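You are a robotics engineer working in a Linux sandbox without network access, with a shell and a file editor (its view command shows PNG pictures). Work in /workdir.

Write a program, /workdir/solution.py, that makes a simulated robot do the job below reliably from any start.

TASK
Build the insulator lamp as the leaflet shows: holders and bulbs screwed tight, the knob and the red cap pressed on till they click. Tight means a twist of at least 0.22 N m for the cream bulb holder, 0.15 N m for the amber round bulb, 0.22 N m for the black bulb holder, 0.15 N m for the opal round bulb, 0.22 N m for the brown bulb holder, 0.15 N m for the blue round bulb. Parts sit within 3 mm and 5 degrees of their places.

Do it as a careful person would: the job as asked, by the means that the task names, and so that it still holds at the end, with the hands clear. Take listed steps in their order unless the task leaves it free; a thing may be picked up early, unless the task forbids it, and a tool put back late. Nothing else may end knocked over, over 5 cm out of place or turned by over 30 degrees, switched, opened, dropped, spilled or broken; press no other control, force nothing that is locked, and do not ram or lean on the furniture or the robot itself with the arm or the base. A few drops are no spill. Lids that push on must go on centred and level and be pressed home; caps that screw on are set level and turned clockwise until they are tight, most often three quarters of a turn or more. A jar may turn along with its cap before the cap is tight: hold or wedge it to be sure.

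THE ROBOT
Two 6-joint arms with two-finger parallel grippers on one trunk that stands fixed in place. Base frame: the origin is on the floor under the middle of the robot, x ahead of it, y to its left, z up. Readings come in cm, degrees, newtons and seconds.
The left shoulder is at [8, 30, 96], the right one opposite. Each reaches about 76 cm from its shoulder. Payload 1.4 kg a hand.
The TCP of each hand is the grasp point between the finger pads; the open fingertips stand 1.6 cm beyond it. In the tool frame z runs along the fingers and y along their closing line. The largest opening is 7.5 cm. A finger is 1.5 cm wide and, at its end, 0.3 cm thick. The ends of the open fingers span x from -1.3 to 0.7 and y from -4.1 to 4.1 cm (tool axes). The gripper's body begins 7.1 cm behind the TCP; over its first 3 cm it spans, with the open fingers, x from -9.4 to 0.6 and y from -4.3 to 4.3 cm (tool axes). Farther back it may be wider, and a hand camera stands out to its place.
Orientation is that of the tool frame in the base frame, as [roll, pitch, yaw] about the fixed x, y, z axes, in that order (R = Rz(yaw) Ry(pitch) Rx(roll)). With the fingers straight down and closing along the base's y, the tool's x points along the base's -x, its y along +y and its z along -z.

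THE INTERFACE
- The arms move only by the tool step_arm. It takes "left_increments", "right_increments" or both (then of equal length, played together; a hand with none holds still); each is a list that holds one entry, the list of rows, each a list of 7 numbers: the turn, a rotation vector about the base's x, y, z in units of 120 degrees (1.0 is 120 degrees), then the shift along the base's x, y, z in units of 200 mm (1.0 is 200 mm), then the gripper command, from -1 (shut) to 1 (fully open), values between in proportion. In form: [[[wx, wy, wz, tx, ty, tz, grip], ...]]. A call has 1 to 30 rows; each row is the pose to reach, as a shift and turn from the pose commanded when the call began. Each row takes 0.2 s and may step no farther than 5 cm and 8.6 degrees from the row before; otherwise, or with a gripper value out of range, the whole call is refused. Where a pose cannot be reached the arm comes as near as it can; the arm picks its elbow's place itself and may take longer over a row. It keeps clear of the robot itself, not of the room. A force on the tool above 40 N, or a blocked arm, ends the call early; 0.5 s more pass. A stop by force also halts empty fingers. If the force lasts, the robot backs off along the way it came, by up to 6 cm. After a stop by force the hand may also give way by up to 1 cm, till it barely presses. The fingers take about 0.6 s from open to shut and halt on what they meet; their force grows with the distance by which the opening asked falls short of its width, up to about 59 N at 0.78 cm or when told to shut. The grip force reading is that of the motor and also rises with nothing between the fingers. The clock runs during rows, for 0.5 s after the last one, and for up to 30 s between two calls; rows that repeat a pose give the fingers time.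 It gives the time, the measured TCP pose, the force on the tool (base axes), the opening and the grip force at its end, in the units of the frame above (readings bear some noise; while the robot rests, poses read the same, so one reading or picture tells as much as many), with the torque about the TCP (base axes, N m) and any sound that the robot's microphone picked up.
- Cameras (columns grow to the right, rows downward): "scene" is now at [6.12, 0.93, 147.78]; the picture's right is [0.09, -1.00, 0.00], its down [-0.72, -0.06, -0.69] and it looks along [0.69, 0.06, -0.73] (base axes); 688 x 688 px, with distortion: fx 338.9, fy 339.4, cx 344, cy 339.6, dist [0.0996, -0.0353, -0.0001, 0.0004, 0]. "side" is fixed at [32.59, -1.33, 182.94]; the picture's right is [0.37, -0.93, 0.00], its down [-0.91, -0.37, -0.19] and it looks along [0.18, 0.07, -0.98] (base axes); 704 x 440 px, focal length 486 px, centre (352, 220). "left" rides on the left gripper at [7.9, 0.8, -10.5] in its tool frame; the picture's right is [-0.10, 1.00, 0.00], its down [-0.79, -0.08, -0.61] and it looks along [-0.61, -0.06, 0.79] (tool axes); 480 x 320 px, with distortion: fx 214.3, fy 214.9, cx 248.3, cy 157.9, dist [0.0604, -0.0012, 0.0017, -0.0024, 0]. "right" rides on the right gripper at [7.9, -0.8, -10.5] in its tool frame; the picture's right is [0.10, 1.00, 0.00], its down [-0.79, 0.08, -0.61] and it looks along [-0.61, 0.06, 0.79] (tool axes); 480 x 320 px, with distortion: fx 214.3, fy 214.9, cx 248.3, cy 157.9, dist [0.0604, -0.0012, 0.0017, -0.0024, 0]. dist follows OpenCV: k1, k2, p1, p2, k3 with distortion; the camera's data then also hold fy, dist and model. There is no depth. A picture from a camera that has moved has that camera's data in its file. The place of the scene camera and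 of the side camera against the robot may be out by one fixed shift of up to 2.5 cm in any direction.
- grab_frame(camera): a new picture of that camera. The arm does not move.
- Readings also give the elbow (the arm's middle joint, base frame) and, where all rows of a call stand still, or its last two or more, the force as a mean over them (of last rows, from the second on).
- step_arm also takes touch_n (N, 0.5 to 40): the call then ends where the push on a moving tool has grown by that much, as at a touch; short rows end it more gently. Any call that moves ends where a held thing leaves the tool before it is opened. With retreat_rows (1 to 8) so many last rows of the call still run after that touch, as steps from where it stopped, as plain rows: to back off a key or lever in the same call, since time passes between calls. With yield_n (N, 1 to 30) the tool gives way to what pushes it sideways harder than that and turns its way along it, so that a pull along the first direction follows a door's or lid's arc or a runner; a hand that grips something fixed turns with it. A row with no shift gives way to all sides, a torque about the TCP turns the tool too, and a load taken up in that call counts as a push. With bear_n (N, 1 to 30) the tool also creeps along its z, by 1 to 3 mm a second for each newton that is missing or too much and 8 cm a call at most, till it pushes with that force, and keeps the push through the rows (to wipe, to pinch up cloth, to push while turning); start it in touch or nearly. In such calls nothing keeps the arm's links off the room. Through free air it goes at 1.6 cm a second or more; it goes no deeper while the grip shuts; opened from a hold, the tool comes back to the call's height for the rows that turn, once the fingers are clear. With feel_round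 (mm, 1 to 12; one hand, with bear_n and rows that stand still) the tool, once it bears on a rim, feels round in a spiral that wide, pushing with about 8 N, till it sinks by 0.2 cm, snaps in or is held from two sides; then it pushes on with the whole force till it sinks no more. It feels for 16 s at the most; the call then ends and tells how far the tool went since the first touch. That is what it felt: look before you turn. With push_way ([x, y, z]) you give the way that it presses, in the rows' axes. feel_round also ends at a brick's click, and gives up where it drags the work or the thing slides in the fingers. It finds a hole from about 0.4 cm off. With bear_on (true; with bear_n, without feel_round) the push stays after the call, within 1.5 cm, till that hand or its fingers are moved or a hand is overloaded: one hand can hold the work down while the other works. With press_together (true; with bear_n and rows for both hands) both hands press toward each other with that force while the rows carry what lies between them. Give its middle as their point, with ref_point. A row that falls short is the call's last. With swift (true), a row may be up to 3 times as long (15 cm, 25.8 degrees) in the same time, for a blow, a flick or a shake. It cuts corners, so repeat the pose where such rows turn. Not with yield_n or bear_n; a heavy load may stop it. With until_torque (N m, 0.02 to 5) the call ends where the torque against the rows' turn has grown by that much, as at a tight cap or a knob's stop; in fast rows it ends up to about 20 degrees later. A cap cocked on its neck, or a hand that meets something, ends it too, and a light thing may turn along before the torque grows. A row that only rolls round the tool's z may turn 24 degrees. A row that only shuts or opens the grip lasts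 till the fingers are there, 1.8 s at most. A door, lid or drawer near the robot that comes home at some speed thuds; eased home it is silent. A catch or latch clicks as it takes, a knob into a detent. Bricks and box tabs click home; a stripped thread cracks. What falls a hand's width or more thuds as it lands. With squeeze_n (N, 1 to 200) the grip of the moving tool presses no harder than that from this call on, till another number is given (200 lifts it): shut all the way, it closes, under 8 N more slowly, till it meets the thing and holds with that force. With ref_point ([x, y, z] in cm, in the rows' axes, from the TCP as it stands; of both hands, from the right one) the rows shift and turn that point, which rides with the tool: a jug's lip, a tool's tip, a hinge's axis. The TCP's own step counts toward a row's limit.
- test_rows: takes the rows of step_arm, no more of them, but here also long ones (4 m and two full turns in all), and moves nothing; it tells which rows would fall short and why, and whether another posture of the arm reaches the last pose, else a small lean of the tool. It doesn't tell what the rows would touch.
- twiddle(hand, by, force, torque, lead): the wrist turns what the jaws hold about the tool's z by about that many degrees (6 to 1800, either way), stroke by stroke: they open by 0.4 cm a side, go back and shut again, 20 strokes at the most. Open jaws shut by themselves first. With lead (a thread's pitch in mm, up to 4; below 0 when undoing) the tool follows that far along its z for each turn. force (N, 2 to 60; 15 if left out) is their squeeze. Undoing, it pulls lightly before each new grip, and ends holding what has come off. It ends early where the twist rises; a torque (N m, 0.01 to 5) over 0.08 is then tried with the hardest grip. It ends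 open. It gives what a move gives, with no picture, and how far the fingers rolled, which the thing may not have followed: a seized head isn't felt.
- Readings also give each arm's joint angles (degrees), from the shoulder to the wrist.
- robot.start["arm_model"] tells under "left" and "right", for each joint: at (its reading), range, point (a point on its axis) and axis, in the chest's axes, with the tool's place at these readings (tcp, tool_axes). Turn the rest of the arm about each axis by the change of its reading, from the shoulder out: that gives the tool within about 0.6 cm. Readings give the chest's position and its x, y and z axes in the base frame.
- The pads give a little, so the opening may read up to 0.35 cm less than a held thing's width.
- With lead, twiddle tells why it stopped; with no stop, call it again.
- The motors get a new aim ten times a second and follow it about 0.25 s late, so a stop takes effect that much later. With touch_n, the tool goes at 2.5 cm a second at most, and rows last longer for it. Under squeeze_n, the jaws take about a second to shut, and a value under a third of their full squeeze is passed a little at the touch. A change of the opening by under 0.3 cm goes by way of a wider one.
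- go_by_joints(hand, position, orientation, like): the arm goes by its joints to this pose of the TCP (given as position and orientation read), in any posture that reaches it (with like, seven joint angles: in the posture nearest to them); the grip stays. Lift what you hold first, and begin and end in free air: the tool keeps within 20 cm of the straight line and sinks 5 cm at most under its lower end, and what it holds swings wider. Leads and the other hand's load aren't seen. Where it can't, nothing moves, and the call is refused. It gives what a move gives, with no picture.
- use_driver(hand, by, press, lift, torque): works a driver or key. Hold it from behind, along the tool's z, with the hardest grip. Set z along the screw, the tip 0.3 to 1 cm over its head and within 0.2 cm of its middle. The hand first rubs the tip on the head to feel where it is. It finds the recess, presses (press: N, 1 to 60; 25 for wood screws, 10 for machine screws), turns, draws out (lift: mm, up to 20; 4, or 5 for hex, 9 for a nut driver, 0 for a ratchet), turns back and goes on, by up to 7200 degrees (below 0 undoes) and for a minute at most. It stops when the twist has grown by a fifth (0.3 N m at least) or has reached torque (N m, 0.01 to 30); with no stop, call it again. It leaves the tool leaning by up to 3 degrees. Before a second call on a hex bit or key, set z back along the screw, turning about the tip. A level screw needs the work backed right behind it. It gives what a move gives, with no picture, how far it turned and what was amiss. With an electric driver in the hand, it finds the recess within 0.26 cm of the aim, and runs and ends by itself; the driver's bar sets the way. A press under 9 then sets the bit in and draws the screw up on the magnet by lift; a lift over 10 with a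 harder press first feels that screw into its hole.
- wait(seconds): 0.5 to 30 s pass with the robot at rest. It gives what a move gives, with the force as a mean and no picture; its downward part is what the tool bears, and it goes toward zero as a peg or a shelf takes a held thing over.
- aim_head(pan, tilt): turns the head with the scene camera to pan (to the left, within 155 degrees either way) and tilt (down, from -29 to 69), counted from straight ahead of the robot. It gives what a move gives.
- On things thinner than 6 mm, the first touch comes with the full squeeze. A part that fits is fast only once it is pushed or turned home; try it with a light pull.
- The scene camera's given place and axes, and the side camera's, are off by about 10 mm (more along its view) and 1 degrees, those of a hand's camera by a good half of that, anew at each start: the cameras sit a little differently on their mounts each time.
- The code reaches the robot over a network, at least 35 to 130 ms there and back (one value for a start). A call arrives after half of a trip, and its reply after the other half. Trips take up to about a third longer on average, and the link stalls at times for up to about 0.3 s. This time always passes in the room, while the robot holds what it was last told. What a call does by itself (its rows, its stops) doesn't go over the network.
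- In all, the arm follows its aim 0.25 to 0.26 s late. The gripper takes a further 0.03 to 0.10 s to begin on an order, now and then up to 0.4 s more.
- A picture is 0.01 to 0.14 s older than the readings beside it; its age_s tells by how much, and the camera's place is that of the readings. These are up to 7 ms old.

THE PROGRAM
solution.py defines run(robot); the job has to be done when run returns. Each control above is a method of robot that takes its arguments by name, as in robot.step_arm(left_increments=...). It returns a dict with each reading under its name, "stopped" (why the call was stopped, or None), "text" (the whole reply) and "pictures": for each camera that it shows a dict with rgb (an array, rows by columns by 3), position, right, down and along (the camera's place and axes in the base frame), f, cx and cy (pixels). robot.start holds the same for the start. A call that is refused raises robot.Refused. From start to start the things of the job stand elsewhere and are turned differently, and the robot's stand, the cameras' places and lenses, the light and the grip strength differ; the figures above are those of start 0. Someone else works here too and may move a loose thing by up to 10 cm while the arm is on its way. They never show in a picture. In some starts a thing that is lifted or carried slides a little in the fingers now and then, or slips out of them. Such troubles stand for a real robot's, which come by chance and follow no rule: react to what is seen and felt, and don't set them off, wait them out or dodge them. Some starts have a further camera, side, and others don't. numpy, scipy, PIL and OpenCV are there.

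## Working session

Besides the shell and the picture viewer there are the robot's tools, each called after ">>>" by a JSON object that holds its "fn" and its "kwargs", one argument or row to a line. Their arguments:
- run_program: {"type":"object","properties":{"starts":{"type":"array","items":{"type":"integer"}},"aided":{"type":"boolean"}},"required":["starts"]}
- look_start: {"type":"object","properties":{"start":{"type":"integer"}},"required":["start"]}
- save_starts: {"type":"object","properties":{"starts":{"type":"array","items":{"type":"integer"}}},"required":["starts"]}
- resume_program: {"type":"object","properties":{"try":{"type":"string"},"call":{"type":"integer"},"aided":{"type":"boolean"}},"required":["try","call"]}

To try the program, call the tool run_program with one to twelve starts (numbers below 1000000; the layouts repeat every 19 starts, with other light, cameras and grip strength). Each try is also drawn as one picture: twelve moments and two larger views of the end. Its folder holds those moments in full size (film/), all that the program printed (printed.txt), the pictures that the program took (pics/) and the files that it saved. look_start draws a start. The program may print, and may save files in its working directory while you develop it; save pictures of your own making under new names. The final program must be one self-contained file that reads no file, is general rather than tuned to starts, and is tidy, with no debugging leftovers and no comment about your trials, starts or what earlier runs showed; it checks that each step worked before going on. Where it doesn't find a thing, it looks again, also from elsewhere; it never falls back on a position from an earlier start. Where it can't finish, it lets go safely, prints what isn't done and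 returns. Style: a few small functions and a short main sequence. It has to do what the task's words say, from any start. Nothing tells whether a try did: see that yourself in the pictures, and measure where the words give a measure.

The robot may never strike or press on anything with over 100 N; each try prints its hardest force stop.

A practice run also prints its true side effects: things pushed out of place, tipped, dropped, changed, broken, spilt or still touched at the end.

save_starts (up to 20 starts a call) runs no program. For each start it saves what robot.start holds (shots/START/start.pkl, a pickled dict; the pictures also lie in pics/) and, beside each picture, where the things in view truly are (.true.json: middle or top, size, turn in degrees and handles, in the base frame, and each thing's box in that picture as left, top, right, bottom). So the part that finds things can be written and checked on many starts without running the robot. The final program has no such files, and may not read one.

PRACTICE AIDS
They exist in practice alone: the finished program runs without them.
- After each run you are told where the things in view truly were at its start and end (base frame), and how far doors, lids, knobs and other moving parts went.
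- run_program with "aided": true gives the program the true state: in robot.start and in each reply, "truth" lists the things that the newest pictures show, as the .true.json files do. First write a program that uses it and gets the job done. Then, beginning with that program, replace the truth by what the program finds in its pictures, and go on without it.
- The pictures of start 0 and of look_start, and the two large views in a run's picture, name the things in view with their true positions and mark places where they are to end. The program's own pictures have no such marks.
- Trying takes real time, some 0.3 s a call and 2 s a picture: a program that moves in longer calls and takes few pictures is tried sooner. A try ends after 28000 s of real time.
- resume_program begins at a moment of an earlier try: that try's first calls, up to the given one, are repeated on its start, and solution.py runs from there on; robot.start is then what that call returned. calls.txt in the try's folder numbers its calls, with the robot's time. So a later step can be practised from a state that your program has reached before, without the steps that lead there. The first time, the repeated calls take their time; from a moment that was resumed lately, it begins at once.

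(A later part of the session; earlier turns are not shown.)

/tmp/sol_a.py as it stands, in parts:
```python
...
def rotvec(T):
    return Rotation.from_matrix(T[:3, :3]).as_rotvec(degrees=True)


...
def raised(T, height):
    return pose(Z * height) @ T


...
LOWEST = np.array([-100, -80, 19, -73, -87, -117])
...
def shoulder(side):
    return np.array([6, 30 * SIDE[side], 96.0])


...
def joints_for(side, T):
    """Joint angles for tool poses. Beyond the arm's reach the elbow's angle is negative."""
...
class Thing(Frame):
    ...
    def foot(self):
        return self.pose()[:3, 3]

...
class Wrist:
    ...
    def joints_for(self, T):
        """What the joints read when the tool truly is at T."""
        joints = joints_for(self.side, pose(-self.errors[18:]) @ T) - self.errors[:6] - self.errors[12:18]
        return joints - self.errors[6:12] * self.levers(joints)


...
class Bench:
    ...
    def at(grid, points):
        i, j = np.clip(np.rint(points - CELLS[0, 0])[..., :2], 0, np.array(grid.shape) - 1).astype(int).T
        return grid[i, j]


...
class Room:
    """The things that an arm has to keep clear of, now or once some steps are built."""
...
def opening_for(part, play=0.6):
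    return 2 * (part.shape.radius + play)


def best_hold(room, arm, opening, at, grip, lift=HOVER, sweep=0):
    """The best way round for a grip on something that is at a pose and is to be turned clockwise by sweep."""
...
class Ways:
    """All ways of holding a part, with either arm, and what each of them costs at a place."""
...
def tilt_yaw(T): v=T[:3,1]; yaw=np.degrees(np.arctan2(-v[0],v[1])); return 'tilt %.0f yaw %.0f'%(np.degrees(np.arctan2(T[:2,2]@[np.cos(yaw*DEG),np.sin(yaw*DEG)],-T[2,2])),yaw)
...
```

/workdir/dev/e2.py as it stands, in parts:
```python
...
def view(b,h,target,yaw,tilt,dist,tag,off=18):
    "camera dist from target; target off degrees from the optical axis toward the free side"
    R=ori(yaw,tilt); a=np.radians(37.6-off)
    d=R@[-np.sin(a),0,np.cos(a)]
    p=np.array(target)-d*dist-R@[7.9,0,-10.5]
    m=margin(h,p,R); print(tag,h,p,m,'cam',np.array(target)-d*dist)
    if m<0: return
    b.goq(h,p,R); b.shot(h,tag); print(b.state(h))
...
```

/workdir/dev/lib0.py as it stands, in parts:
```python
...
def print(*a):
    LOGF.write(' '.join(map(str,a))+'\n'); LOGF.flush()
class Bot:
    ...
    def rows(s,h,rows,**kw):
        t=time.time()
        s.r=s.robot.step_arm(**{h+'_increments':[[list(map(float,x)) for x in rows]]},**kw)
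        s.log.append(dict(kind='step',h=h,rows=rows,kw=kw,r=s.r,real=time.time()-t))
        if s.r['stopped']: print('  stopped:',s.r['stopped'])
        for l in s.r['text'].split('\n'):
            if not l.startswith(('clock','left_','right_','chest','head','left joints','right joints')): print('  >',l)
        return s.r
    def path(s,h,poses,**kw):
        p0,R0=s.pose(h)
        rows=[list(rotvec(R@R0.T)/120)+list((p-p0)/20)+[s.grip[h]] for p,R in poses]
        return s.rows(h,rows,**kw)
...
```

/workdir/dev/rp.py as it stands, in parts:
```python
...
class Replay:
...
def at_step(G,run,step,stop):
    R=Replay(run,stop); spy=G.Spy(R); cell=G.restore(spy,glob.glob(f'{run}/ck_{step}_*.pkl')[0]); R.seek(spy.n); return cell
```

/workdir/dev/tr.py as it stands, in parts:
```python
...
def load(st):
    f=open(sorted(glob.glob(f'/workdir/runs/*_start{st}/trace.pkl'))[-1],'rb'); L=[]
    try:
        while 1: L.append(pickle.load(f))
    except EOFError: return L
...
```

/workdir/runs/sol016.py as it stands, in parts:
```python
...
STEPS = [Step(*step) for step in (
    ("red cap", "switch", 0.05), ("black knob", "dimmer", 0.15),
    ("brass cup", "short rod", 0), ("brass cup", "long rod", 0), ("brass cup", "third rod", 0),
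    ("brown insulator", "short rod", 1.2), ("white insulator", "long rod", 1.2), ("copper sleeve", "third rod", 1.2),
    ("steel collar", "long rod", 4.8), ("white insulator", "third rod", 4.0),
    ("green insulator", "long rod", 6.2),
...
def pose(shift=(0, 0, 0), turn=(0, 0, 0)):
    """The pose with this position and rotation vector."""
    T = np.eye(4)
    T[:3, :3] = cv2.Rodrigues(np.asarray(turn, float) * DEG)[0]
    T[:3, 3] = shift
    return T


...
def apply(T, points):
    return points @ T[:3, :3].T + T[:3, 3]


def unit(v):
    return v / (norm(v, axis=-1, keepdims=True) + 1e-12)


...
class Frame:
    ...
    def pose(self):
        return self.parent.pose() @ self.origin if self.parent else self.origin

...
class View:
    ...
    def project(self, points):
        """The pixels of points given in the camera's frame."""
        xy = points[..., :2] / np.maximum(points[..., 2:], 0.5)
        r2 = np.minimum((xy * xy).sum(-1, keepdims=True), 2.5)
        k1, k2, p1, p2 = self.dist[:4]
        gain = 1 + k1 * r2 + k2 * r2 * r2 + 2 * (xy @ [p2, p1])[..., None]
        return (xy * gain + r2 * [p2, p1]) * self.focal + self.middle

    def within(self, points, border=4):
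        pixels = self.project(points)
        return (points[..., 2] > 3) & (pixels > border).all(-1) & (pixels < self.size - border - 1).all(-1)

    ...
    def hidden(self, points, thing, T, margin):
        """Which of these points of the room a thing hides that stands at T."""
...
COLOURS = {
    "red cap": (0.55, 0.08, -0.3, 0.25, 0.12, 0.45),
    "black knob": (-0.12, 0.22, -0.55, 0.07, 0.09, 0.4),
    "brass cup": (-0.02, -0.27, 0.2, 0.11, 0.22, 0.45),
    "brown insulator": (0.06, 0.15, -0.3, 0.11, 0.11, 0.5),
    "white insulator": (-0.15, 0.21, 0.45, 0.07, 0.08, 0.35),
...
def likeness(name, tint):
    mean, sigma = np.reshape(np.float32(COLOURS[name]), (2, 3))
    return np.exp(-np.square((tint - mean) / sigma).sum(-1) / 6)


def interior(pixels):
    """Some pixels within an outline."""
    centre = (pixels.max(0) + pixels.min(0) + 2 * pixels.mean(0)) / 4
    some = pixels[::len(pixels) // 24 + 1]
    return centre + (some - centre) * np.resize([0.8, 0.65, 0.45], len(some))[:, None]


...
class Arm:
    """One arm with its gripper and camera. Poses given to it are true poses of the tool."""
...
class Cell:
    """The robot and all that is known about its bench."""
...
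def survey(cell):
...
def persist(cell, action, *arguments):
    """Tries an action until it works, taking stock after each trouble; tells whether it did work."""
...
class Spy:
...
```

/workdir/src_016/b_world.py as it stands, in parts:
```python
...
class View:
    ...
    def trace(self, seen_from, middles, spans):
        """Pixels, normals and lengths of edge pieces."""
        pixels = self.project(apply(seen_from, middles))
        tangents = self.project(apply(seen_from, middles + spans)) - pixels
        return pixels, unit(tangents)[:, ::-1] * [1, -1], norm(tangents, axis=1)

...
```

```bash
cd /workdir; cat > /tmp/t1.py <<'EOF'
import os; os.environ['OMP_NUM_THREADS']='1'; os.environ['OPENBLAS_NUM_THREADS']='1'
import sys; sys.path.insert(0,'/workdir/dev'); import rp,numpy as np,cv2,pickle
run,step,stop=sys.argv[1],int(sys.argv[2]),int(sys.argv[3])
G=rp.load('/workdir/runs/sol016.py'); ns=G.ns
cell=rp.at_step(G,'/workdir/runs/'+run,step,stop)
ns['log']=lambda *a:print(*a)
if len(sys.argv)>4: ns['DROP'][0]=1
_s=G.sightings; k=[0]
def sightings(view,part,allowed):
    L=list(_s(view,part,allowed))
    for s in sorted(L,key=lambda s:-s.worth)[:6]: print('     S',s.name,'%.2f'%s.worth,G.apply(s.pose,part.shape.centre),s.pose[:3,2],s.pixel)
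    pickle.dump(view.rgb,open('/tmp/rgb%d.pkl'%k[0],'wb')); cv2.imwrite('/tmp/rgb%d.png'%k[0],view.rgb[:,:,::-1]); k[0]+=1
    return L
ns['sightings']=sightings
try: G.persist(cell,G.do_step,G.STEPS[step])
except rp.Stop as e: print('stop',e)
EOF
python /tmp/t1.py 016_start39 11 389 drop 2>&1 | cut -c1-170; grep -A12 "DEV DROP blue" runs/016_start41/dbg.txt | cut -c1-170
```

```text
PICK cream holder right [ 23.89 -28.82  74.  ] cost 0.10 tilt -30 yaw 9
  look #377 q 0.76 m 0.37 s 1.00 [ 23.9  -28.83  74.  ]   n4
  at [0.08 0.07 0.14] 0.58 #383 t704 F[-0.8  0.2  1.2] T[ 0.01  0.01 -0.03] w4.95 g0.0
DEV DROP cream holder
Trouble: the cream holder slipped out of the fingers
TROUBLE the cream holder slipped out of the fingers 
stop 
DEV DROP blue bulb
TROUBLE the blue bulb slipped out of the fingers 
  find rack 0.7758748179355215 [ 48.49 -19.18]
  found blue bulb [32.6  -2.87 74.  ] [0. 0. 1.] err[ 0.1   0.03 -0.  ] tilt 0 z 74.0 base err[0.11 0.02]
PICK blue bulb right [32.6  -2.87 74.  ] cost 0.01 tilt 30 yaw 45
  look #1032 q 0.85 m 0.67 s 1.00 [32.65 -2.86 74.  ] err[ 0.15  0.04 -0.  ] tilt 0 z 74.0 base err[0.12 0.04] bk95 wi89 cs99 bc71 sc81 gi87 wi69 bh33 bb72 bc66 rc79 ch71
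  at [-0.07 -0.02 -0.01] 0.82 #1036 t1800 F[ 0.1 -0.4 -1. ] T[ 0.02  0.03 -0.01] w5.67 g0.0
  held #1039 q 0.79/0.79 moved [-0.09 -0.    0.02] [-0.08  0.64] axis [0.93 1.26] err[0.17 0.09 0.02] tilt 1 z 79.3 base err[0.12 0.04] wi87 cs97 bh13 bc75 gi79 wi64 bb71
FIT Step(name='blue bulb', peg='third rod', seat=9.8) cost 0.22 tilt 31 yaw 55
  held #1041 q 0.85/0.85 moved [-0.05  0.02  0.01] [0.2  0.61] axis [-0.2   0.04] err[ 0.24  0.1  -0.01] tilt 1 z 94.0 base err[0.14 0.02] ob83 bh76 bh68 gi82 sc79 wi83 a
  held #1043 q 0.79/0.79 moved [0.02 0.01 0.  ] [ 0.07 -0.29] axis [0.86 0.25] err[ 0.26  0.06 -0.02] tilt 1 z 91.3 base err[0.13 0.01] bh81 bh70 gi79 wi68 sc70 wi79 ab89
  lined up [-0.04  0.02 -0.06] #1044 t1811 F[ 0.9  0.7 -0.4] T[-0.04  0.01 -0.01] w4.39 g44.2
   probe -0.15 0
```

```bash
cd /workdir; python /tmp/t1.py 016_start39 11 396 drop 2>&1 | cut -c1-170 | head -30; ls /tmp/rgb*
```

```text
[ WARN:0@18.886] global loadsave.cpp:1063 imwrite_ Unsupported depth image for selected encoder is fallbacked to CV_8U.
PICK cream holder right [ 23.89 -28.82  74.  ] cost 0.10 tilt -30 yaw 9
  look #377 q 0.76 m 0.37 s 1.00 [ 23.9  -28.83  74.  ]   n4
  at [0.08 0.07 0.14] 0.58 #383 t704 F[-0.8  0.2  1.2] T[ 0.01  0.01 -0.03] w4.95 g0.0
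DEV DROP cream holder
Trouble: the cream holder slipped out of the fingers
TROUBLE the cream holder slipped out of the fingers 
     S cream holder 0.46 [83.01 -9.53 75.89] [0.06 1.   0.  ] [366.22 251.15]
     S cream holder 0.46 [ 24.96 -29.09  75.89] [-0.85 -0.52  0.  ] [484.07 450.32]
     S cream holder 0.41 [ 33.92 -50.47  75.89] [-0.18 -0.98  0.  ] [568.28 404.19]
     S cream holder 0.41 [ 25.08 -29.23  75.89] [-0.93  0.38  0.  ] [479.54 450.07]
     S cream holder 0.40 [ 24.05 -28.78  76.5 ] [0. 0. 1.] [482.43 447.43]
     S cream holder 0.40 [76.86 -9.24 75.89] [0.05 1.   0.  ] [366.03 265.76]
  found cream holder [ 82.89 -12.02  75.89] [0.06 1.   0.  ] 
  endangered cream holder [ 82.89 -12.02  75.89] inf
  aside? cream holder inf 10
  shift? None inf
Trouble: no hand can fetch the cream holder
TROUBLE no hand can fetch the cream holder 
  endangered cream holder [ 82.86 -12.03  75.89] inf
  aside? cream holder inf 10
  shift? None inf
Trouble: no hand can fetch the cream holder
TROUBLE no hand can fetch the cream holder 
  endangered cream holder [ 82.86 -12.03  75.89] inf
  aside? cream holder inf 10
  shift? None inf
Trouble: no hand can fetch the cream holder
TROUBLE no hand can fetch the cream holder 
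  endangered cream holder [ 82.83 -12.03  75.89] inf
/tmp/rgb0.pkl
/tmp/rgb0.png
```

```bash
cd /workdir; python -c "
import cv2
im=cv2.imread('/tmp/rgb0.png'); a=im[200:520,200:640]; a=cv2.resize(a,None,fx=2,fy=2,interpolation=cv2.INTER_CUBIC); b=cv2.resize(im[420:484,450:514],(640,640),interpolation=cv2.INTER_CUBIC)
import numpy as np; cv2.imwrite('/tmp/s.png',np.hstack([a,b]))"
```

```text
(no output)
```

View /tmp/s.png

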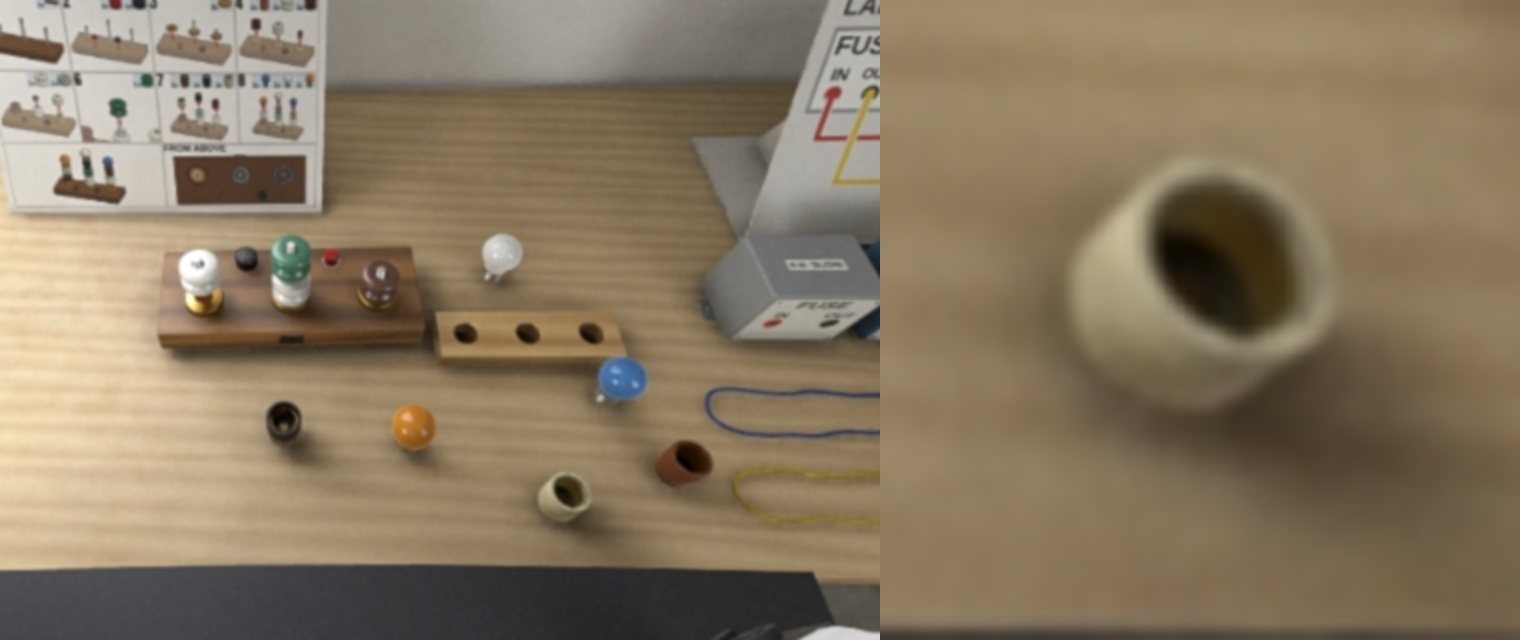

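```bash
cd /workdir; cat /tmp/u19a.txt | cut -c1-900; cat > /tmp/t2.py <<'EOF'
"collect colour samples (old: interior; new: skin) from replays"
import os; os.environ['OMP_NUM_THREADS']='1'; os.environ['OPENBLAS_NUM_THREADS']='1'
import sys; sys.path.insert(0,'/workdir/dev'); import rp,numpy as np,cv2,pickle,glob
G=rp.load('/workdir/runs/sol016.py'); ns=G.ns; Z=G.Z; ns['log']=lambda *a:0; ns['print']=lambda *a:0
def skin(self,eye):
    r,z=((self.profile[1:]+self.profile[:-1])/2).T; nr,nz=self.normals.T
    pts=r[:,None,None]*self.SPOKES+z[:,None,None]*Z; nm=nr[:,None,None]*self.SPOKES+nz[:,None,None]*Z
    w=np.maximum((nm*G.unit(eye-pts)).sum(2),0)**2*(r*np.linalg.norm(np.diff(self.profile,axis=0),axis=1))[:,None]
    c=np.cumsum(w); return pts.reshape(-1,3)[np.searchsorted(c,(np.arange(30)+.5)/30*c[-1])]
OUT=[]
def collect(view,tag):
    for part,fit in view.fits.items():
        if part.kind in('base','rack') : continue
        T=part.pose(); P=G.apply(T,skin(part.shape,G.apply(np.linalg.inv(T),view.camera.pose()[:3,3]))); C=G.apply(np.linalg.inv(view.camera.pose()),P); ok=view.within(C)
        for o in view.things:
            if o is not part: ok&=~view.hidden(P,o,o.pose(),.1)
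        u,v=np.clip(G.interior(fit.pixels),0,view.size-1).astype(int).T; old=view.tint[v,u]
        u,v=np.rint(view.project(C[ok])).astype(int).T
        OUT.append(dict(tag=tag,name=part.name,q=fit.quality,share=fit.share,on=bool(part.parent),old=old,new=view.tint[v,u],d=np.linalg.norm(C.mean(0)),scene=view.size[0]>600))
_l,_g=G.Arm.look,G.Cell.glance
def look(s): v=_l(s); collect(v,(run,s.cell.robot.n)); return v
def glance(s): v=_g(s); collect(v,(run,s.robot.n)); return v
G.Arm.look=look; G.Cell.glance=glance
for run in sorted(glob.glob('/workdir/runs/016_start*')):
    R=rp.Replay(run); R.start.pop('truth',None); spy=G.Spy(R)
    try: cell=G.Cell(spy); G.survey(cell)
    except rp.Stop as e: print('stop',e)
    for step in (7,11,12,13):
        if not glob.glob(f'{run}/ck_{step}_*.pkl'): continue
        n=int(glob.glob(f'{run}/ck_{step}_*.pkl')[0].split('_')[-1][:-4])
        try: G.persist(rp.at_step(G,run,step,n+12 if step>7 else n+3),G.do_step,G.STEPS[step])
        except rp.Stop as e: pass
    print(run,len(OUT),flush=True); pickle.dump(OUT,open('/tmp/col.pkl','wb'))
EOF
timeout 570 python /tmp/t2.py
```

```text
Trouble: no hand can fetch the blue bulb
19 0 [63. 10.] cap L30:1.3=3.8 | kno L35:0.9=1.8 | cup L35:1.4=1.5 | cup L50:1.8=1.7 | cup L50:3.3=1.8 | ins L40:0.2=0.2 | ins L50:0.0=0.2 | sle R55:0.5=1.0 | col L45:1.4=2.0 | ins L55:0.1=0.3 | ins L45:0.0=0.4 | hol L50:0.3=0.2(L60,110,3.6) | hol L50:0.0=0.3(L70,100,3.8) | hol R55:0.1=0.5(R70,80,4.6) | bul R45:0.0>[ 62. -13.] | bul L60:1.0=0.2(L70,100,3.8) | bul L55:0.0=0.3(L80,100,3.9) | FAILED blue bulb 94s
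24 5 [57.  1.] bul R45:0.2>[ 58. -36.] | cap R35:1.7=4.0 | kno L35:0.9=1.7 | cup L30:1.3=1.5 | cup R50:1.4=1.6 | cup L50:1.4=1.9 | ins L35:0.0=0.2 | ins L55:0.3=0.1 | sle R35:0.3=1.1 | col L40:1.4=2.3 | ins L55:0.5=0.3 | ins L45:0.0=0.3 | hol R65:3.6=0.3(L50,110,3.3) | hol R45:0.0=0.5(R70,100,3.9) | hol R65:2.8=0.1(R60,120,3.3) | bul R60:0.5=0.8(L60,100,3.5) | bul R55:0.6=0.3(L70,90,4.0) | bul R40:0.0=0.4(R60,110,3.4) 56s
/workdir/runs/016_start39 119
/workdir/runs/016_start40 259
/workdir/runs/016_start41 456
/workdir/runs/016_start42 583
/workdir/runs/016_start43 750
/workdir/runs/016_start44 941
/workdir/runs/016_start45 1167
/workdir/runs/016_start46 1348
/workdir/runs/016_start49 1500
/workdir/runs/016_start50 1690
/workdir/runs/016_start51 1887
/workdir/runs/016_start57 2035
```

```bash
cd /workdir; cat > /tmp/t3.py <<'EOF'
import sys,pickle,numpy as np; sys.path.insert(0,'/workdir/dev'); import rp
G=rp.load('/workdir/runs/sol016.py'); D=pickle.load(open('/tmp/col.pkl','rb')); np.set_printoptions(precision=2,suppress=True,linewidth=200)
for name in G.COLOURS:
    L=[d for d in D if d['name']==name and d['q']>.5 and d['share']>.5 and len(d['new'])>5]
    o=np.array([np.median(d['old'],0) for d in L]); n=np.array([np.median(d['new'],0) for d in L])
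    print(f'{name:16}',len(L),'old',np.median(o,0),o.std(0),'new',np.median(n,0),n.std(0),'tab',G.COLOURS[name],'like p2,p10',np.percentile(G.likeness(name,o),[1,10]),np.percentile(G.likeness(name,n),[1,10]))
EOF
python /tmp/t3.py; cat /tmp/u19a.txt | tail -n +4 | cut -c1-900
```

```text
red cap          109 old [ 0.81  0.03 -0.7 ] [0.2  0.05 0.21] new [ 0.88  0.07 -0.66] [0.25 0.07 0.27] tab (0.55, 0.08, -0.3, 0.25, 0.12, 0.45) like p2,p10 [0.25 0.41] [0.27 0.39]
black knob       114 old [-0.08  0.2  -0.96] [0.03 0.04 0.19] new [-0.1   0.22 -0.88] [0.04 0.05 0.25] tab (-0.12, 0.22, -0.55, 0.07, 0.09, 0.4) like p2,p10 [0.29 0.43] [0.25 0.47]
brass cup        200 old [ 0.06 -0.32 -0.09] [0.09 0.19 0.38] new [ 0.06 -0.31 -0.04] [0.09 0.18 0.37] tab (-0.02, -0.27, 0.2, 0.11, 0.22, 0.45) like p2,p10 [0.26 0.41] [0.32 0.41]
brown insulator  78 old [ 0.11  0.12 -0.56] [0.06 0.05 0.22] new [ 0.1   0.11 -0.6 ] [0.04 0.04 0.25] tab (0.06, 0.15, -0.3, 0.11, 0.11, 0.5) like p2,p10 [0.34 0.66] [0.39 0.66]
white insulator  124 old [-0.1   0.19  0.23] [0.02 0.03 0.19] new [-0.1   0.18  0.19] [0.03 0.04 0.2 ] tab (-0.15, 0.21, 0.45, 0.07, 0.08, 0.35) like p2,p10 [0.27 0.53] [0.23 0.46]
green insulator  86 old [-0.38  0.04 -0.42] [0.09 0.05 0.23] new [-0.35  0.03 -0.43] [0.09 0.04 0.24] tab (-0.41, 0.07, -0.12, 0.15, 0.1, 0.5) like p2,p10 [0.46 0.61] [0.51 0.62]
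copper sleeve    88 old [ 0.38 -0.11 -0.54] [0.09 0.07 0.21] new [ 0.39 -0.23 -0.61] [0.11 0.11 0.32] tab (0.34, -0.19, -0.47, 0.14, 0.15, 0.4) like p2,p10 [0.35 0.68] [0.11 0.57]
steel collar     87 old [-0.09  0.16 -0.08] [0.03 0.05 0.21] new [-0.09  0.15  0.  ] [0.05 0.09 0.31] tab (-0.12, 0.17, 0.2, 0.06, 0.08, 0.4) like p2,p10 [0.28 0.51] [0.05 0.24]
cream holder     108 old [-0.06  0.01 -0.07] [0.03 0.07 0.31] new [-0.07  0.03  0.12] [0.02 0.03 0.17] tab (-0.08, 0.01, 0.0, 0.06, 0.09, 0.4) like p2,p10 [0.01 0.56] [0.68 0.84]
black holder     122 old [-0.03  0.11 -1.18] [0.04 0.08 0.17] new [-0.03  0.12 -1.12] [0.02 0.04 0.19] tab (-0.03, 0.07, -1.1, 0.09, 0.13, 0.35) like p2,p10 [0.36 0.72] [0.47 0.81]
brown holder     108 old [ 0.29 -0.14 -0.78] [0.05 0.08 0.25] new [ 0.29 -0.13 -0.67] [0.04 0.06 0.15] tab (0.28, -0.15, -0.72, 0.09, 0.11, 0.35) like p2,p10 [0.26 0.48] [0.35 0.79]
amber bulb       114 old [ 0.28 -0.54 -0.29] [0.09 0.19 0.1 ] new [ 0.28 -0.56 -0.29] [0.06 0.14 0.11] tab (0.26, -0.52, -0.22, 0.09, 0.22, 0.25) like p2,p10 [0.02 0.69] [0.07 0.77]
opal bulb        111 old [-0.1   0.19  0.29] [0.02 0.03 0.11] new [-0.11  0.2   0.3 ] [0.02 0.02 0.1 ] tab (-0.13, 0.22, 0.38, 0.06, 0.07, 0.25) like p2,p10 [0.35 0.66] [0.49 0.75]
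blue bulb        110 old [-0.44  0.53 -0.21] [0.11 0.09 0.11] new [-0.48  0.55 -0.21] [0.06 0.05 0.1 ] tab (-0.5, 0.55, -0.12, 0.15, 0.13, 0.3) like p2,p10 [0.08 0.45] [0.5  0.87]
25 6 [68. 11.] cap L40:1.2=4.0 | kno L45:2.2=1.7 | cup L50:1.4=1.8 | cup L50:1.4=2.7 | cup L50:1.6=3.8 | ins L50:0.1=0.6 | ins L55:0.1=0.4 | sle L55:0.3=1.3 | col L50:1.5=2.6 | ins L55:3.2=0.5 | ins L55:0.1=0.4 | hol R30:0.0>[42. 10.] | hol L55:0.3=0.4(L80,80,4.5) | hol L55:0.2=0.6(L80,100,3.9) | hol L55:0.3=0.7(R80,80,5.2) | bul L60:0.0=0.4(L80,80,4.4) | bul L60:0.4=0.7(L80,90,3.9) | bul L60:0.0=0.8(R80,80,4.6) 42s
Trouble: no hand can fetch the black holder
32 13 [58.  5.] cap L30:1.3=3.8 | kno R35:1.0=1.7 | cup L35:1.3=1.5 | cup L50:1.4=1.6 | cup L50:5.5[58. 25.]=2.0 | ins L40:0.0=0.1 | ins L50:0.0=0.2 | sle R40:0.3=1.3 | col L45:1.4=2.0 | ins L55:0.1=0.3 | ins L45:0.0=0.4 | hol L40:0.1=0.2(L60,110,3.3) | FAILED black holder | hol R40:0.1=0.6(R70,120,3.6) | bul R30:0.0>[ 58. -17.] | bul L65:0.6=0.1(L70,120,3.1) | bul R70:3.4=0.2(L80,100,3.7) | bul R50:0.0=0.3(R70,110,3.6) 96s
Trouble: no hand can fetch the green insulator
27 8 [58. 15.] cap L30:1.1=3.7 | kno L30:0.9=1.6 | cup L30:1.3=1.3 | cup L50:1.4=1.6 | cup L50:2.1=1.4 | ins L30:0.0=0.2 | ins L40:0.0=0.2 | sle L40:0.6=1.2 | col L35:1.4=1.9 | ins L45:0.2=0.2 | FAILED green insulator | hol L40:0.5=0.2(L50,120,3.1) | hol L40:0.1=0.3(L60,110,3.4) | hol L45:0.0=0.3(R80,110,3.9) | bul R50:0.5>[ 58. -15.] | bul L60:0.5=0.1(L50,110,3.4) | bul R45:0.1>[ 58. -15.] | bul L60:0.5=0.2(L60,110,3.5) | bul L55:0.1=0.3(R80,100,3.8) 73s
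30 11 [53. 10.] cap R45:1.4=4.2 | kno L30:0.9=1.6 | cup L30:1.3=1.3 | cup L50:1.4=1.6 | cup L35:1.4=1.9 | ins L30:0.0=0.1 | ins L40:0.0=0.1 | sle L30:3.7>[32.  0.] | sle L40:0.3=1.1 | col L30:1.3=1.8 | ins L50:0.2=0.1 | ins L40:0.3=0.1 | hol L50:0.8=0.1(L40,130,2.6) | hol L45:0.5=0.2(L50,110,3.1) | hol R40:0.1=0.4(R70,120,3.5) | bul R50:0.1>[ 53. -13.] | bul L45:0.7=0.2(L40,120,2.8) | bul R60:0.5=0.4(L60,100,3.3) | bul R45:0.0=0.5(R70,110,3.5) 51s
```

```bash
cd /workdir; cat > /tmp/t4.py <<'EOF'
import os; os.environ['SOL']='/tmp/sol_a.py'
import sys; sys.path.insert(0,'/workdir/dev'); from u19 import *
for st,name in ((19,'blue bulb'),(32,'black holder'),(27,'green insulator')):
    cell=get(st); part=[p for p in cell.parts if p.name==name][0]
    print(st,name,part.foot(),[round(float(norm((part.foot()-G.shoulder(s))[:2])),1) for s in('left','right')],'base',cell.base.foot(),G.rotvec(cell.base.pose())[2],'to_back',cell.bench.at(cell.bench.to_back,part.foot()))
    for low in (6,12,16,19):
      for hov in (6,4,2):
        G.LOWEST[2]=low; room=G.Room(cell,part); W=G.Ways(cell,part,room)
        H=[G.best_hold(room,a,G.opening_for(part),part.pose(),g,hov) for a,g in W.ways]; h=min(H,key=lambda h:h.cost); T=part.pose()@h.grip
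        print('  low',low,'hover',hov,'cost %.1f'%h.cost,h.arm.side,G.tilt_yaw(T),'z %.1f'%T[2,3],h.arm.wrist.joints_for(T),h.arm.wrist.joints_for(G.raised(T,hov))[2].round(),h.arm.wrist.errors[:6])
EOF
python /tmp/t4.py; cat /tmp/u19a.txt | tail -n +10 | cut -c1-900
```

```text
19 blue bulb [ 75.23 -10.54  74.  ] [80.2, 71.9] base [62.92  9.86 74.  ] -0.5993798789969806 to_back 14.984499
  low 6 hover 6 cost 8.6 right tilt 60 yaw 14 z 80.3 [16.51 80.67 17.59 20.69  1.95  0.09] 12.0 [-0.29 -0.1  -0.29 -0.31 -0.15  0.97]
  low 6 hover 4 cost 8.0 right tilt 60 yaw 14 z 80.3 [16.51 80.67 17.59 20.69  1.95  0.09] 15.0 [-0.29 -0.1  -0.29 -0.31 -0.15  0.97]
  low 6 hover 2 cost 9.7 right tilt 60 yaw 14 z 80.3 [16.51 80.67 17.59 20.69  1.95  0.09] 17.0 [-0.29 -0.1  -0.29 -0.31 -0.15  0.97]
  low 12 hover 6 cost inf left tilt -130 yaw -1 z 77.9 [ -27.49  111.69 -308.56  197.62   19.71   17.36] -291.0 [-0.08 -0.11 -0.12  3.38  0.08  0.37]
  low 12 hover 4 cost 9.3 right tilt 60 yaw 14 z 80.3 [16.51 80.67 17.59 20.69  1.95  0.09] 15.0 [-0.29 -0.1  -0.29 -0.31 -0.15  0.97]
  low 12 hover 2 cost 10.8 right tilt 60 yaw 14 z 80.3 [16.51 80.67 17.59 20.69  1.95  0.09] 17.0 [-0.29 -0.1  -0.29 -0.31 -0.15  0.97]
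  low 16 hover 6 cost inf left tilt -130 yaw -1 z 77.9 [ -27.49  111.69 -308.56  197.62   19.71   17.36] -291.0 [-0.08 -0.11 -0.12  3.38  0.08  0.37]
  low 16 hover 4 cost inf left tilt -130 yaw -1 z 77.9 [ -27.49  111.69 -308.56  197.62   19.71   17.36] -296.0 [-0.08 -0.11 -0.12  3.38  0.08  0.37]
  low 16 hover 2 cost 12.2 right tilt 60 yaw 14 z 80.3 [16.51 80.67 17.59 20.69  1.95  0.09] 17.0 [-0.29 -0.1  -0.29 -0.31 -0.15  0.97]
  low 19 hover 6 cost inf left tilt -130 yaw -1 z 77.9 [ -27.49  111.69 -308.56  197.62   19.71   17.36] -291.0 [-0.08 -0.11 -0.12  3.38  0.08  0.37]
  low 19 hover 4 cost inf left tilt -130 yaw -1 z 77.9 [ -27.49  111.69 -308.56  197.62   19.71   17.36] -296.0 [-0.08 -0.11 -0.12  3.38  0.08  0.37]
  low 19 hover 2 cost inf left tilt -130 yaw -1 z 77.9 [ -27.49  111.69 -308.56  197.62   19.71   17.36] -302.0 [-0.08 -0.11 -0.12  3.38  0.08  0.37]
32 black holder [72.89 -0.71 74.  ] [73.6, 73.0] base [58.16  5.15 74.  ] -0.16702028805562022 to_back 8.7876
  low 6 hover 6 cost inf left tilt -130 yaw 0 z 75.8 [ -21.37  113.93 -289.5   202.15   16.46   13.23] -271.0 [ 0.13 -0.19 -0.25 -4.44 -0.15  1.12]
  low 6 hover 4 cost inf left tilt -130 yaw 0 z 75.8 [ -21.37  113.93 -289.5   202.15   16.46   13.23] -277.0 [ 0.13 -0.19 -0.25 -4.44 -0.15  1.12]
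  low 6 hover 2 cost inf left tilt -130 yaw 0 z 75.8 [ -21.37  113.93 -289.5   202.15   16.46   13.23] -283.0 [ 0.13 -0.19 -0.25 -4.44 -0.15  1.12]
  low 12 hover 6 cost inf left tilt -130 yaw 0 z 75.8 [ -21.37  113.93 -289.5   202.15   16.46   13.23] -271.0 [ 0.13 -0.19 -0.25 -4.44 -0.15  1.12]
  low 12 hover 4 cost inf left tilt -130 yaw 0 z 75.8 [ -21.37  113.93 -289.5   202.15   16.46   13.23] -277.0 [ 0.13 -0.19 -0.25 -4.44 -0.15  1.12]
  low 12 hover 2 cost inf left tilt -130 yaw 0 z 75.8 [ -21.37  113.93 -289.5   202.15   16.46   13.23] -283.0 [ 0.13 -0.19 -0.25 -4.44 -0.15  1.12]
  low 16 hover 6 cost inf left tilt -130 yaw 0 z 75.8 [ -21.37  113.93 -289.5   202.15   16.46   13.23] -271.0 [ 0.13 -0.19 -0.25 -4.44 -0.15  1.12]
  low 16 hover 4 cost inf left tilt -130 yaw 0 z 75.8 [ -21.37  113.93 -289.5   202.15   16.46   13.23] -277.0 [ 0.13 -0.19 -0.25 -4.44 -0.15  1.12]
  low 16 hover 2 cost inf left tilt -130 yaw 0 z 75.8 [ -21.37  113.93 -289.5   202.15   16.46   13.23] -283.0 [ 0.13 -0.19 -0.25 -4.44 -0.15  1.12]
  low 19 hover 6 cost inf left tilt -130 yaw 0 z 75.8 [ -21.37  113.93 -289.5   202.15   16.46   13.23] -271.0 [ 0.13 -0.19 -0.25 -4.44 -0.15  1.12]
  low 19 hover 4 cost inf left tilt -130 yaw 0 z 75.8 [ -21.37  113.93 -289.5   202.15   16.46   13.23] -277.0 [ 0.13 -0.19 -0.25 -4.44 -0.15  1.12]
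  low 19 hover 2 cost inf left tilt -130 yaw 0 z 75.8 [ -21.37  113.93 -289.5   202.15   16.46   13.23] -283.0 [ 0.13 -0.19 -0.25 -4.44 -0.15  1.12]
27 green insulator [69.39 16.53 74.  ] [64.8, 78.6] base [58.04 14.93 74.  ] -0.3215237721938012 to_back 10.0
  low 6 hover 6 cost 7.6 left tilt 40 yaw -25 z 77.7 [-9.89 74.15 24.01 41.01 11.2  12.98] 15.0 [-0.25 -0.22 -0.04  0.25 -1.67 -1.55]
  low 6 hover 4 cost 7.2 left tilt 40 yaw -25 z 77.7 [-9.89 74.15 24.01 41.01 11.2  12.98] 20.0 [-0.25 -0.22 -0.04  0.25 -1.67 -1.55]
  low 6 hover 2 cost 9.0 left tilt 40 yaw -25 z 77.7 [-9.89 74.15 24.01 41.01 11.2  12.98] 22.0 [-0.25 -0.22 -0.04  0.25 -1.67 -1.55]
  low 12 hover 6 cost 8.9 left tilt 40 yaw -25 z 77.7 [-9.89 74.15 24.01 41.01 11.2  12.98] 15.0 [-0.25 -0.22 -0.04  0.25 -1.67 -1.55]
  low 12 hover 4 cost 7.9 left tilt 40 yaw -25 z 77.7 [-9.89 74.15 24.01 41.01 11.2  12.98] 20.0 [-0.25 -0.22 -0.04  0.25 -1.67 -1.55]
  low 12 hover 2 cost 9.5 left tilt 40 yaw -25 z 77.7 [-9.89 74.15 24.01 41.01 11.2  12.98] 22.0 [-0.25 -0.22 -0.04  0.25 -1.67 -1.55]
  low 16 hover 6 cost 10.6 left tilt 40 yaw -20 z 77.7 [-10.56  73.2   26.03  39.34   7.59   8.55] 18.0 [-0.25 -0.22 -0.04  0.25 -1.67 -1.55]
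  low 16 hover 4 cost 8.8 left tilt 40 yaw -25 z 77.7 [-9.89 74.15 24.01 41.01 11.2  12.98] 20.0 [-0.25 -0.22 -0.04  0.25 -1.67 -1.55]
  low 16 hover 2 cost 10.1 left tilt 40 yaw -25 z 77.7 [-9.89 74.15 24.01 41.01 11.2  12.98] 22.0 [-0.25 -0.22 -0.04  0.25 -1.67 -1.55]
  low 19 hover 6 cost inf left tilt -130 yaw 0 z 74.2 [  -9.98  117.43 -222.84  192.26    9.63    8.25] -203.0 [-0.25 -0.22 -0.04  0.25 -1.67 -1.55]
  low 19 hover 4 cost 10.3 left tilt 40 yaw -20 z 77.7 [-10.56  73.2   26.03  39.34   7.59   8.55] 22.0 [-0.25 -0.22 -0.04  0.25 -1.67 -1.55]
  low 19 hover 2 cost 10.9 left tilt 40 yaw -25 z 77.7 [-9.89 74.15 24.01 41.01 11.2  12.98] 22.0 [-0.25 -0.22 -0.04  0.25 -1.67 -1.55]
31 12 [51.  8.] SHIFT[-3.  3.] | cap L30:1.2=3.7 | kno R30:0.9=1.6 | cup L30:1.3=1.3 | cup L50:1.5=1.5 | cup L35:1.8=2.0 | ins L30:0.0=0.1 | ins L40:0.1=0.1 | sle R30:0.2=1.1 | col R50:4.3[64.  2.]=1.8 | ins L40:0.2=0.3 | ins L35:0.1=0.2 | hol L35:0.1=0.1(L40,130,2.6) | hol R45:0.3=0.3(L50,110,3.1) | hol R35:0.2=0.2(R50,120,3.1) | bul L50:0.6=0.1(L40,120,2.9) | bul R50:0.5=0.4(L60,100,3.3) | bul R45:0.3=0.2(R60,120,3.3) 67s
```

```bash
cd /workdir; cat dev/x7.py | head -40; cat > /tmp/t5.py <<'EOF'
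import sys,glob,numpy as np; sys.path.insert(0,'/workdir/dev'); import rp
np.set_printoptions(precision=2,suppress=True,linewidth=200)
R=[]
for run in sorted(glob.glob('/workdir/runs/01[3467]_start*')):
    T=[t for t in rp.trace(run) if t[1]!='grab_frame']
    for a,b in zip(T,T[1:]):
        if b[1]!='step_arm' or 'until_torque' in b[2] or b[3]['stopped']: continue
        s='left' if 'left_increments' in b[2] else 'right'; rows=np.array(b[2][s+'_increments'][0])
        d=np.array(b[3][s+'_position'])-a[3][s+'_position']-rows[-1,3:6]*20
        R.append((b[3][s+'_joint angles'][2+1]-13.8 if 0 else b[3][s+'_joint angles'][3]-13.8,a[3][s+'_joint angles'][3]-13.8,np.linalg.norm(rows[-1,3:6])*20,np.linalg.norm(d),len(rows),abs(np.array(b[3][s+'_force'])).max(),int(run.split('start')[1]),b[0]))
R=np.array(R)
for lo,hi in ((-30,5),(5,10),(10,14),(14,18),(18,22),(22,26),(26,30),(30,35),(35,40),(40,50),(50,60),(60,80),(80,160)):
    m=(np.minimum(R[:,0],R[:,1])>=lo)&(np.minimum(R[:,0],R[:,1])<hi)
    if m.any(): print(lo,hi,m.sum(),np.percentile(R[m,3],[50,75,90,97,100]), len(set(R[m,6])))
m=(np.minimum(R[:,0],R[:,1])<26)&(np.minimum(R[:,0],R[:,1])>10); print(R[m][:70])
EOF
python /tmp/t5.py
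```

```text
def run(robot):
    robot=Spy(robot); cell=Cell(robot); out=[]
    for arm in cell.arms: arm.run([arm.wrist.joints_for(home(arm.side))])
    arm=cell.arms[0]; arm.run([np.array([-19.8,20,80,50,0,0.])],ease=4)
    for e,pitch,j5,j6,up in ((30,150,-47,-60,63),(20,150,-47,-60,63),(14,150,-47,-60,63),(8.6,150,-47,-60,67),(8.6,150,0,0,65),(8.6,125,0,0,65),(14,125,0,0,65),(30,156,-34,-59,68),(45,150,-47,-60,63)):
        J=np.array([-19.8,up-e/2,e,pitch-up-e/2,j5,j6],float)
        try:
            arm.run([J],ease=4); S=[]
            for i in range(40):
                r=robot.test_rows(left_increments=[[[0,0,0,0,0,0,1.0]]])
                if 'left_position' not in r:
                    if i==0: log(r.keys())
                    r=robot.wait(seconds=0.5)
                    if i>12: break
                S.append([r['clock'],*r['left_position'],*r['left_joint angles'],*r['left_force']])
            out.append((J,np.array(S),arm.strain.copy())); cell.call('wait',seconds=0.5)
        except Trouble as t: log(t)
    pickle.dump(out,open('osc.pkl','wb'))
-30 5 66 [ 0.96  1.6   2.54 11.38 81.44] 13
5 10 107 [ 0.7   1.64  3.55  4.83 43.88] 12
10 14 62 [0.74 1.09 1.51 2.2  3.52] 9
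14 18 55 [0.51 0.85 1.1  1.64 2.24] 13
18 22 112 [0.45 0.65 0.95 1.42 2.62] 17
22 26 230 [0.46 0.77 1.19 2.01 6.69] 19
26 30 394 [0.35 0.71 1.23 2.   5.69] 22
30 35 1171 [ 0.22  0.46  0.85  1.4  10.66] 22
35 40 1534 [ 0.21  0.39  0.7   1.13 10.3 ] 25
40 50 2790 [0.2  0.38 0.74 1.22 8.75] 26
50 60 1834 [0.2  0.39 0.8  1.13 4.61] 26
60 80 3745 [0.24 0.53 0.97 1.42 6.84] 26
80 160 3279 [0.18 0.35 0.72 1.08 3.16] 26
[[  21.9    64.     16.34    0.66   11.      1.6    22.    380.  ]
 [  29.3    21.9     5.47    0.36    5.      0.4    22.    382.  ]
 [  24.1    31.6     5.99    0.58    4.      3.     22.    390.  ]
 [  71.6    24.1    15.6     0.32   14.      1.3    22.    392.  ]
 [  20.4    44.1     6.      0.29    5.      0.5    22.   1117.  ]
 [  18.8    20.4     0.48    0.12   17.      4.4    22.   1119.  ]
 [  37.5    18.8     5.28    0.61    5.      4.9    22.   1121.  ]
 [  17.3    56.2     0.64    0.71   18.      3.4    23.   1621.  ]
 [  36.5    17.3     5.57    0.65    5.      1.4    23.   1623.  ]
 [  19.5   108.7    51.05    0.41   22.      3.4    23.   1740.  ]
 [  26.8    19.5     1.92    0.81    4.      2.3    23.   1742.  ]
 [  21.8    27.      0.91    0.75    1.      3.4    23.   1756.  ]
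 [  27.8    21.8     2.19    0.97    4.      0.8    23.   1758.  ]
 [  25.6    46.5     5.97    0.15    4.      1.4    23.   1978.  ]
 [  15.6    25.6     0.71    0.29   18.      4.     23.   1980.  ]
 [  32.1    15.6     4.8     0.66    5.      1.6    23.   1982.  ]
 [  25.2    26.4     0.      0.16    1.      1.1    23.   2050.  ]
 [  24.9    25.2     0.      0.08    2.      1.2    23.   2051.  ]
 [  84.6    24.9    62.32    0.27   25.      1.1    23.   2052.  ]
 [  24.7    93.7    17.74    0.9     6.      5.5    25.     42.  ]
 [  29.7    24.7     1.14    0.95    3.      0.7    25.     44.  ]
 [  19.     28.8     5.99    0.13    4.      3.1    25.     63.  ]
 [  32.4    19.     40.25    0.7    13.      2.8    25.     65.  ]
 [  20.9   108.     21.57    0.67    9.      4.2    25.    180.  ]
 [  24.8    20.9     2.28    0.31    4.      0.5    25.    182.  ]
 [  26.4    24.8     0.87    0.06    3.      0.4    25.    184.  ]
 [  26.     27.7     1.9     1.46    3.      3.2    25.    190.  ]
 [  24.2    26.      1.93    0.25    1.      4.1    25.    192.  ]
 [  25.     24.2     1.42    1.24    3.      0.5    25.    194.  ]
 [  25.7    25.      1.93    0.22    4.      4.2    25.    196.  ]
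 [  25.5    25.7     0.22    0.27    2.      4.1    25.    198.  ]
 [  24.5    25.5     0.14    0.1     2.      0.8    25.    199.  ]
 [  25.9    24.5     0.1     0.28    2.      0.9    25.    200.  ]
 [  27.3    25.9     0.24    0.28    2.      2.6    25.    201.  ]
 [  25.9    27.3     0.97    0.89    2.      1.4    25.    202.  ]
 [  26.4    25.9     1.17    1.11    2.      0.4    25.    203.  ]
 [  25.     26.4     1.93    1.22    3.      1.3    25.    204.  ]
 [  24.3    25.      1.71    0.71    1.      5.3    25.    206.  ]
 [  27.8    24.3     2.5     0.67    5.      0.4    25.    208.  ]
 [  24.1    26.6     1.75    1.16    4.      0.9    25.    220.  ]
 [  25.2    24.1     1.91    0.15    4.      0.7    25.    222.  ]
 [  25.2    25.2     0.18    0.23    2.      1.4    25.    224.  ]
 [  25.5    25.2     0.24    0.18    2.      3.5    25.    225.  ]
 [  25.5    25.5     0.17    0.15    2.      0.7    25.    226.  ]
 [  25.9    25.5     0.36    0.3     2.      0.4    25.    227.  ]
 [  25.8    25.9     1.      1.01    2.      0.7    25.    228.  ]
 [  25.5    25.8     1.3     1.14    2.      4.4    25.    229.  ]
 [  24.9    25.5     1.74    1.37    3.      0.4    25.    230.  ]
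 [  24.5    24.9     1.91    0.88    1.      1.4    25.    232.  ]
 [  26.6    24.5     2.24    1.12    4.      0.4    25.    234.  ]
 [  25.3    27.4     1.81    0.23    1.      2.4    25.    244.  ]
 [  28.2    25.3     1.67    0.84    4.      0.7    25.    246.  ]
 [  19.2    90.1    48.21    0.99   21.      2.4    30.     40.  ]
 [  27.6    19.2     1.99    0.45    4.      1.4    30.     43.  ]
 [  22.5    31.      6.      1.85    4.      0.6    30.     71.  ]
 [  83.     22.5    74.07    0.68   30.      0.6    30.     73.  ]
 [  25.6    34.8    21.28    0.62   15.      1.3    30.    321.  ]
 [  33.6    25.6     2.01    0.46    4.      1.1    30.    323.  ]
 [  20.4    91.6    33.41    2.62   16.      1.1    31.    811.  ]
 [  26.4    20.4     3.63    1.12    6.      0.6    31.    813.  ]
 [  23.6    55.2    31.21    0.28   16.      2.8    32.    248.  ]
 [  12.6    23.6     2.92    1.16    3.      3.6    32.    250.  ]
 [ 128.7    12.6    27.66    1.1    11.      0.5    32.    251.  ]
 [  21.     72.5    26.89    0.56   15.      3.6    32.    274.  ]
 [  31.4    21.      2.39    0.62    4.      1.3    32.    276.  ]
 [  18.1    77.5    29.62    1.47   15.      4.6    32.    346.  ]
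 [  16.6    18.1     0.21    0.36    2.      1.4    32.    348.  ]
 [  88.3    16.6    18.13    1.63   12.      1.7    32.    349.  ]
 [  23.    106.3    21.98    0.66   12.      1.     32.    405.  ]
 [  31.9    23.      2.34    0.67    4.      0.4    32.    407.  ]]
```

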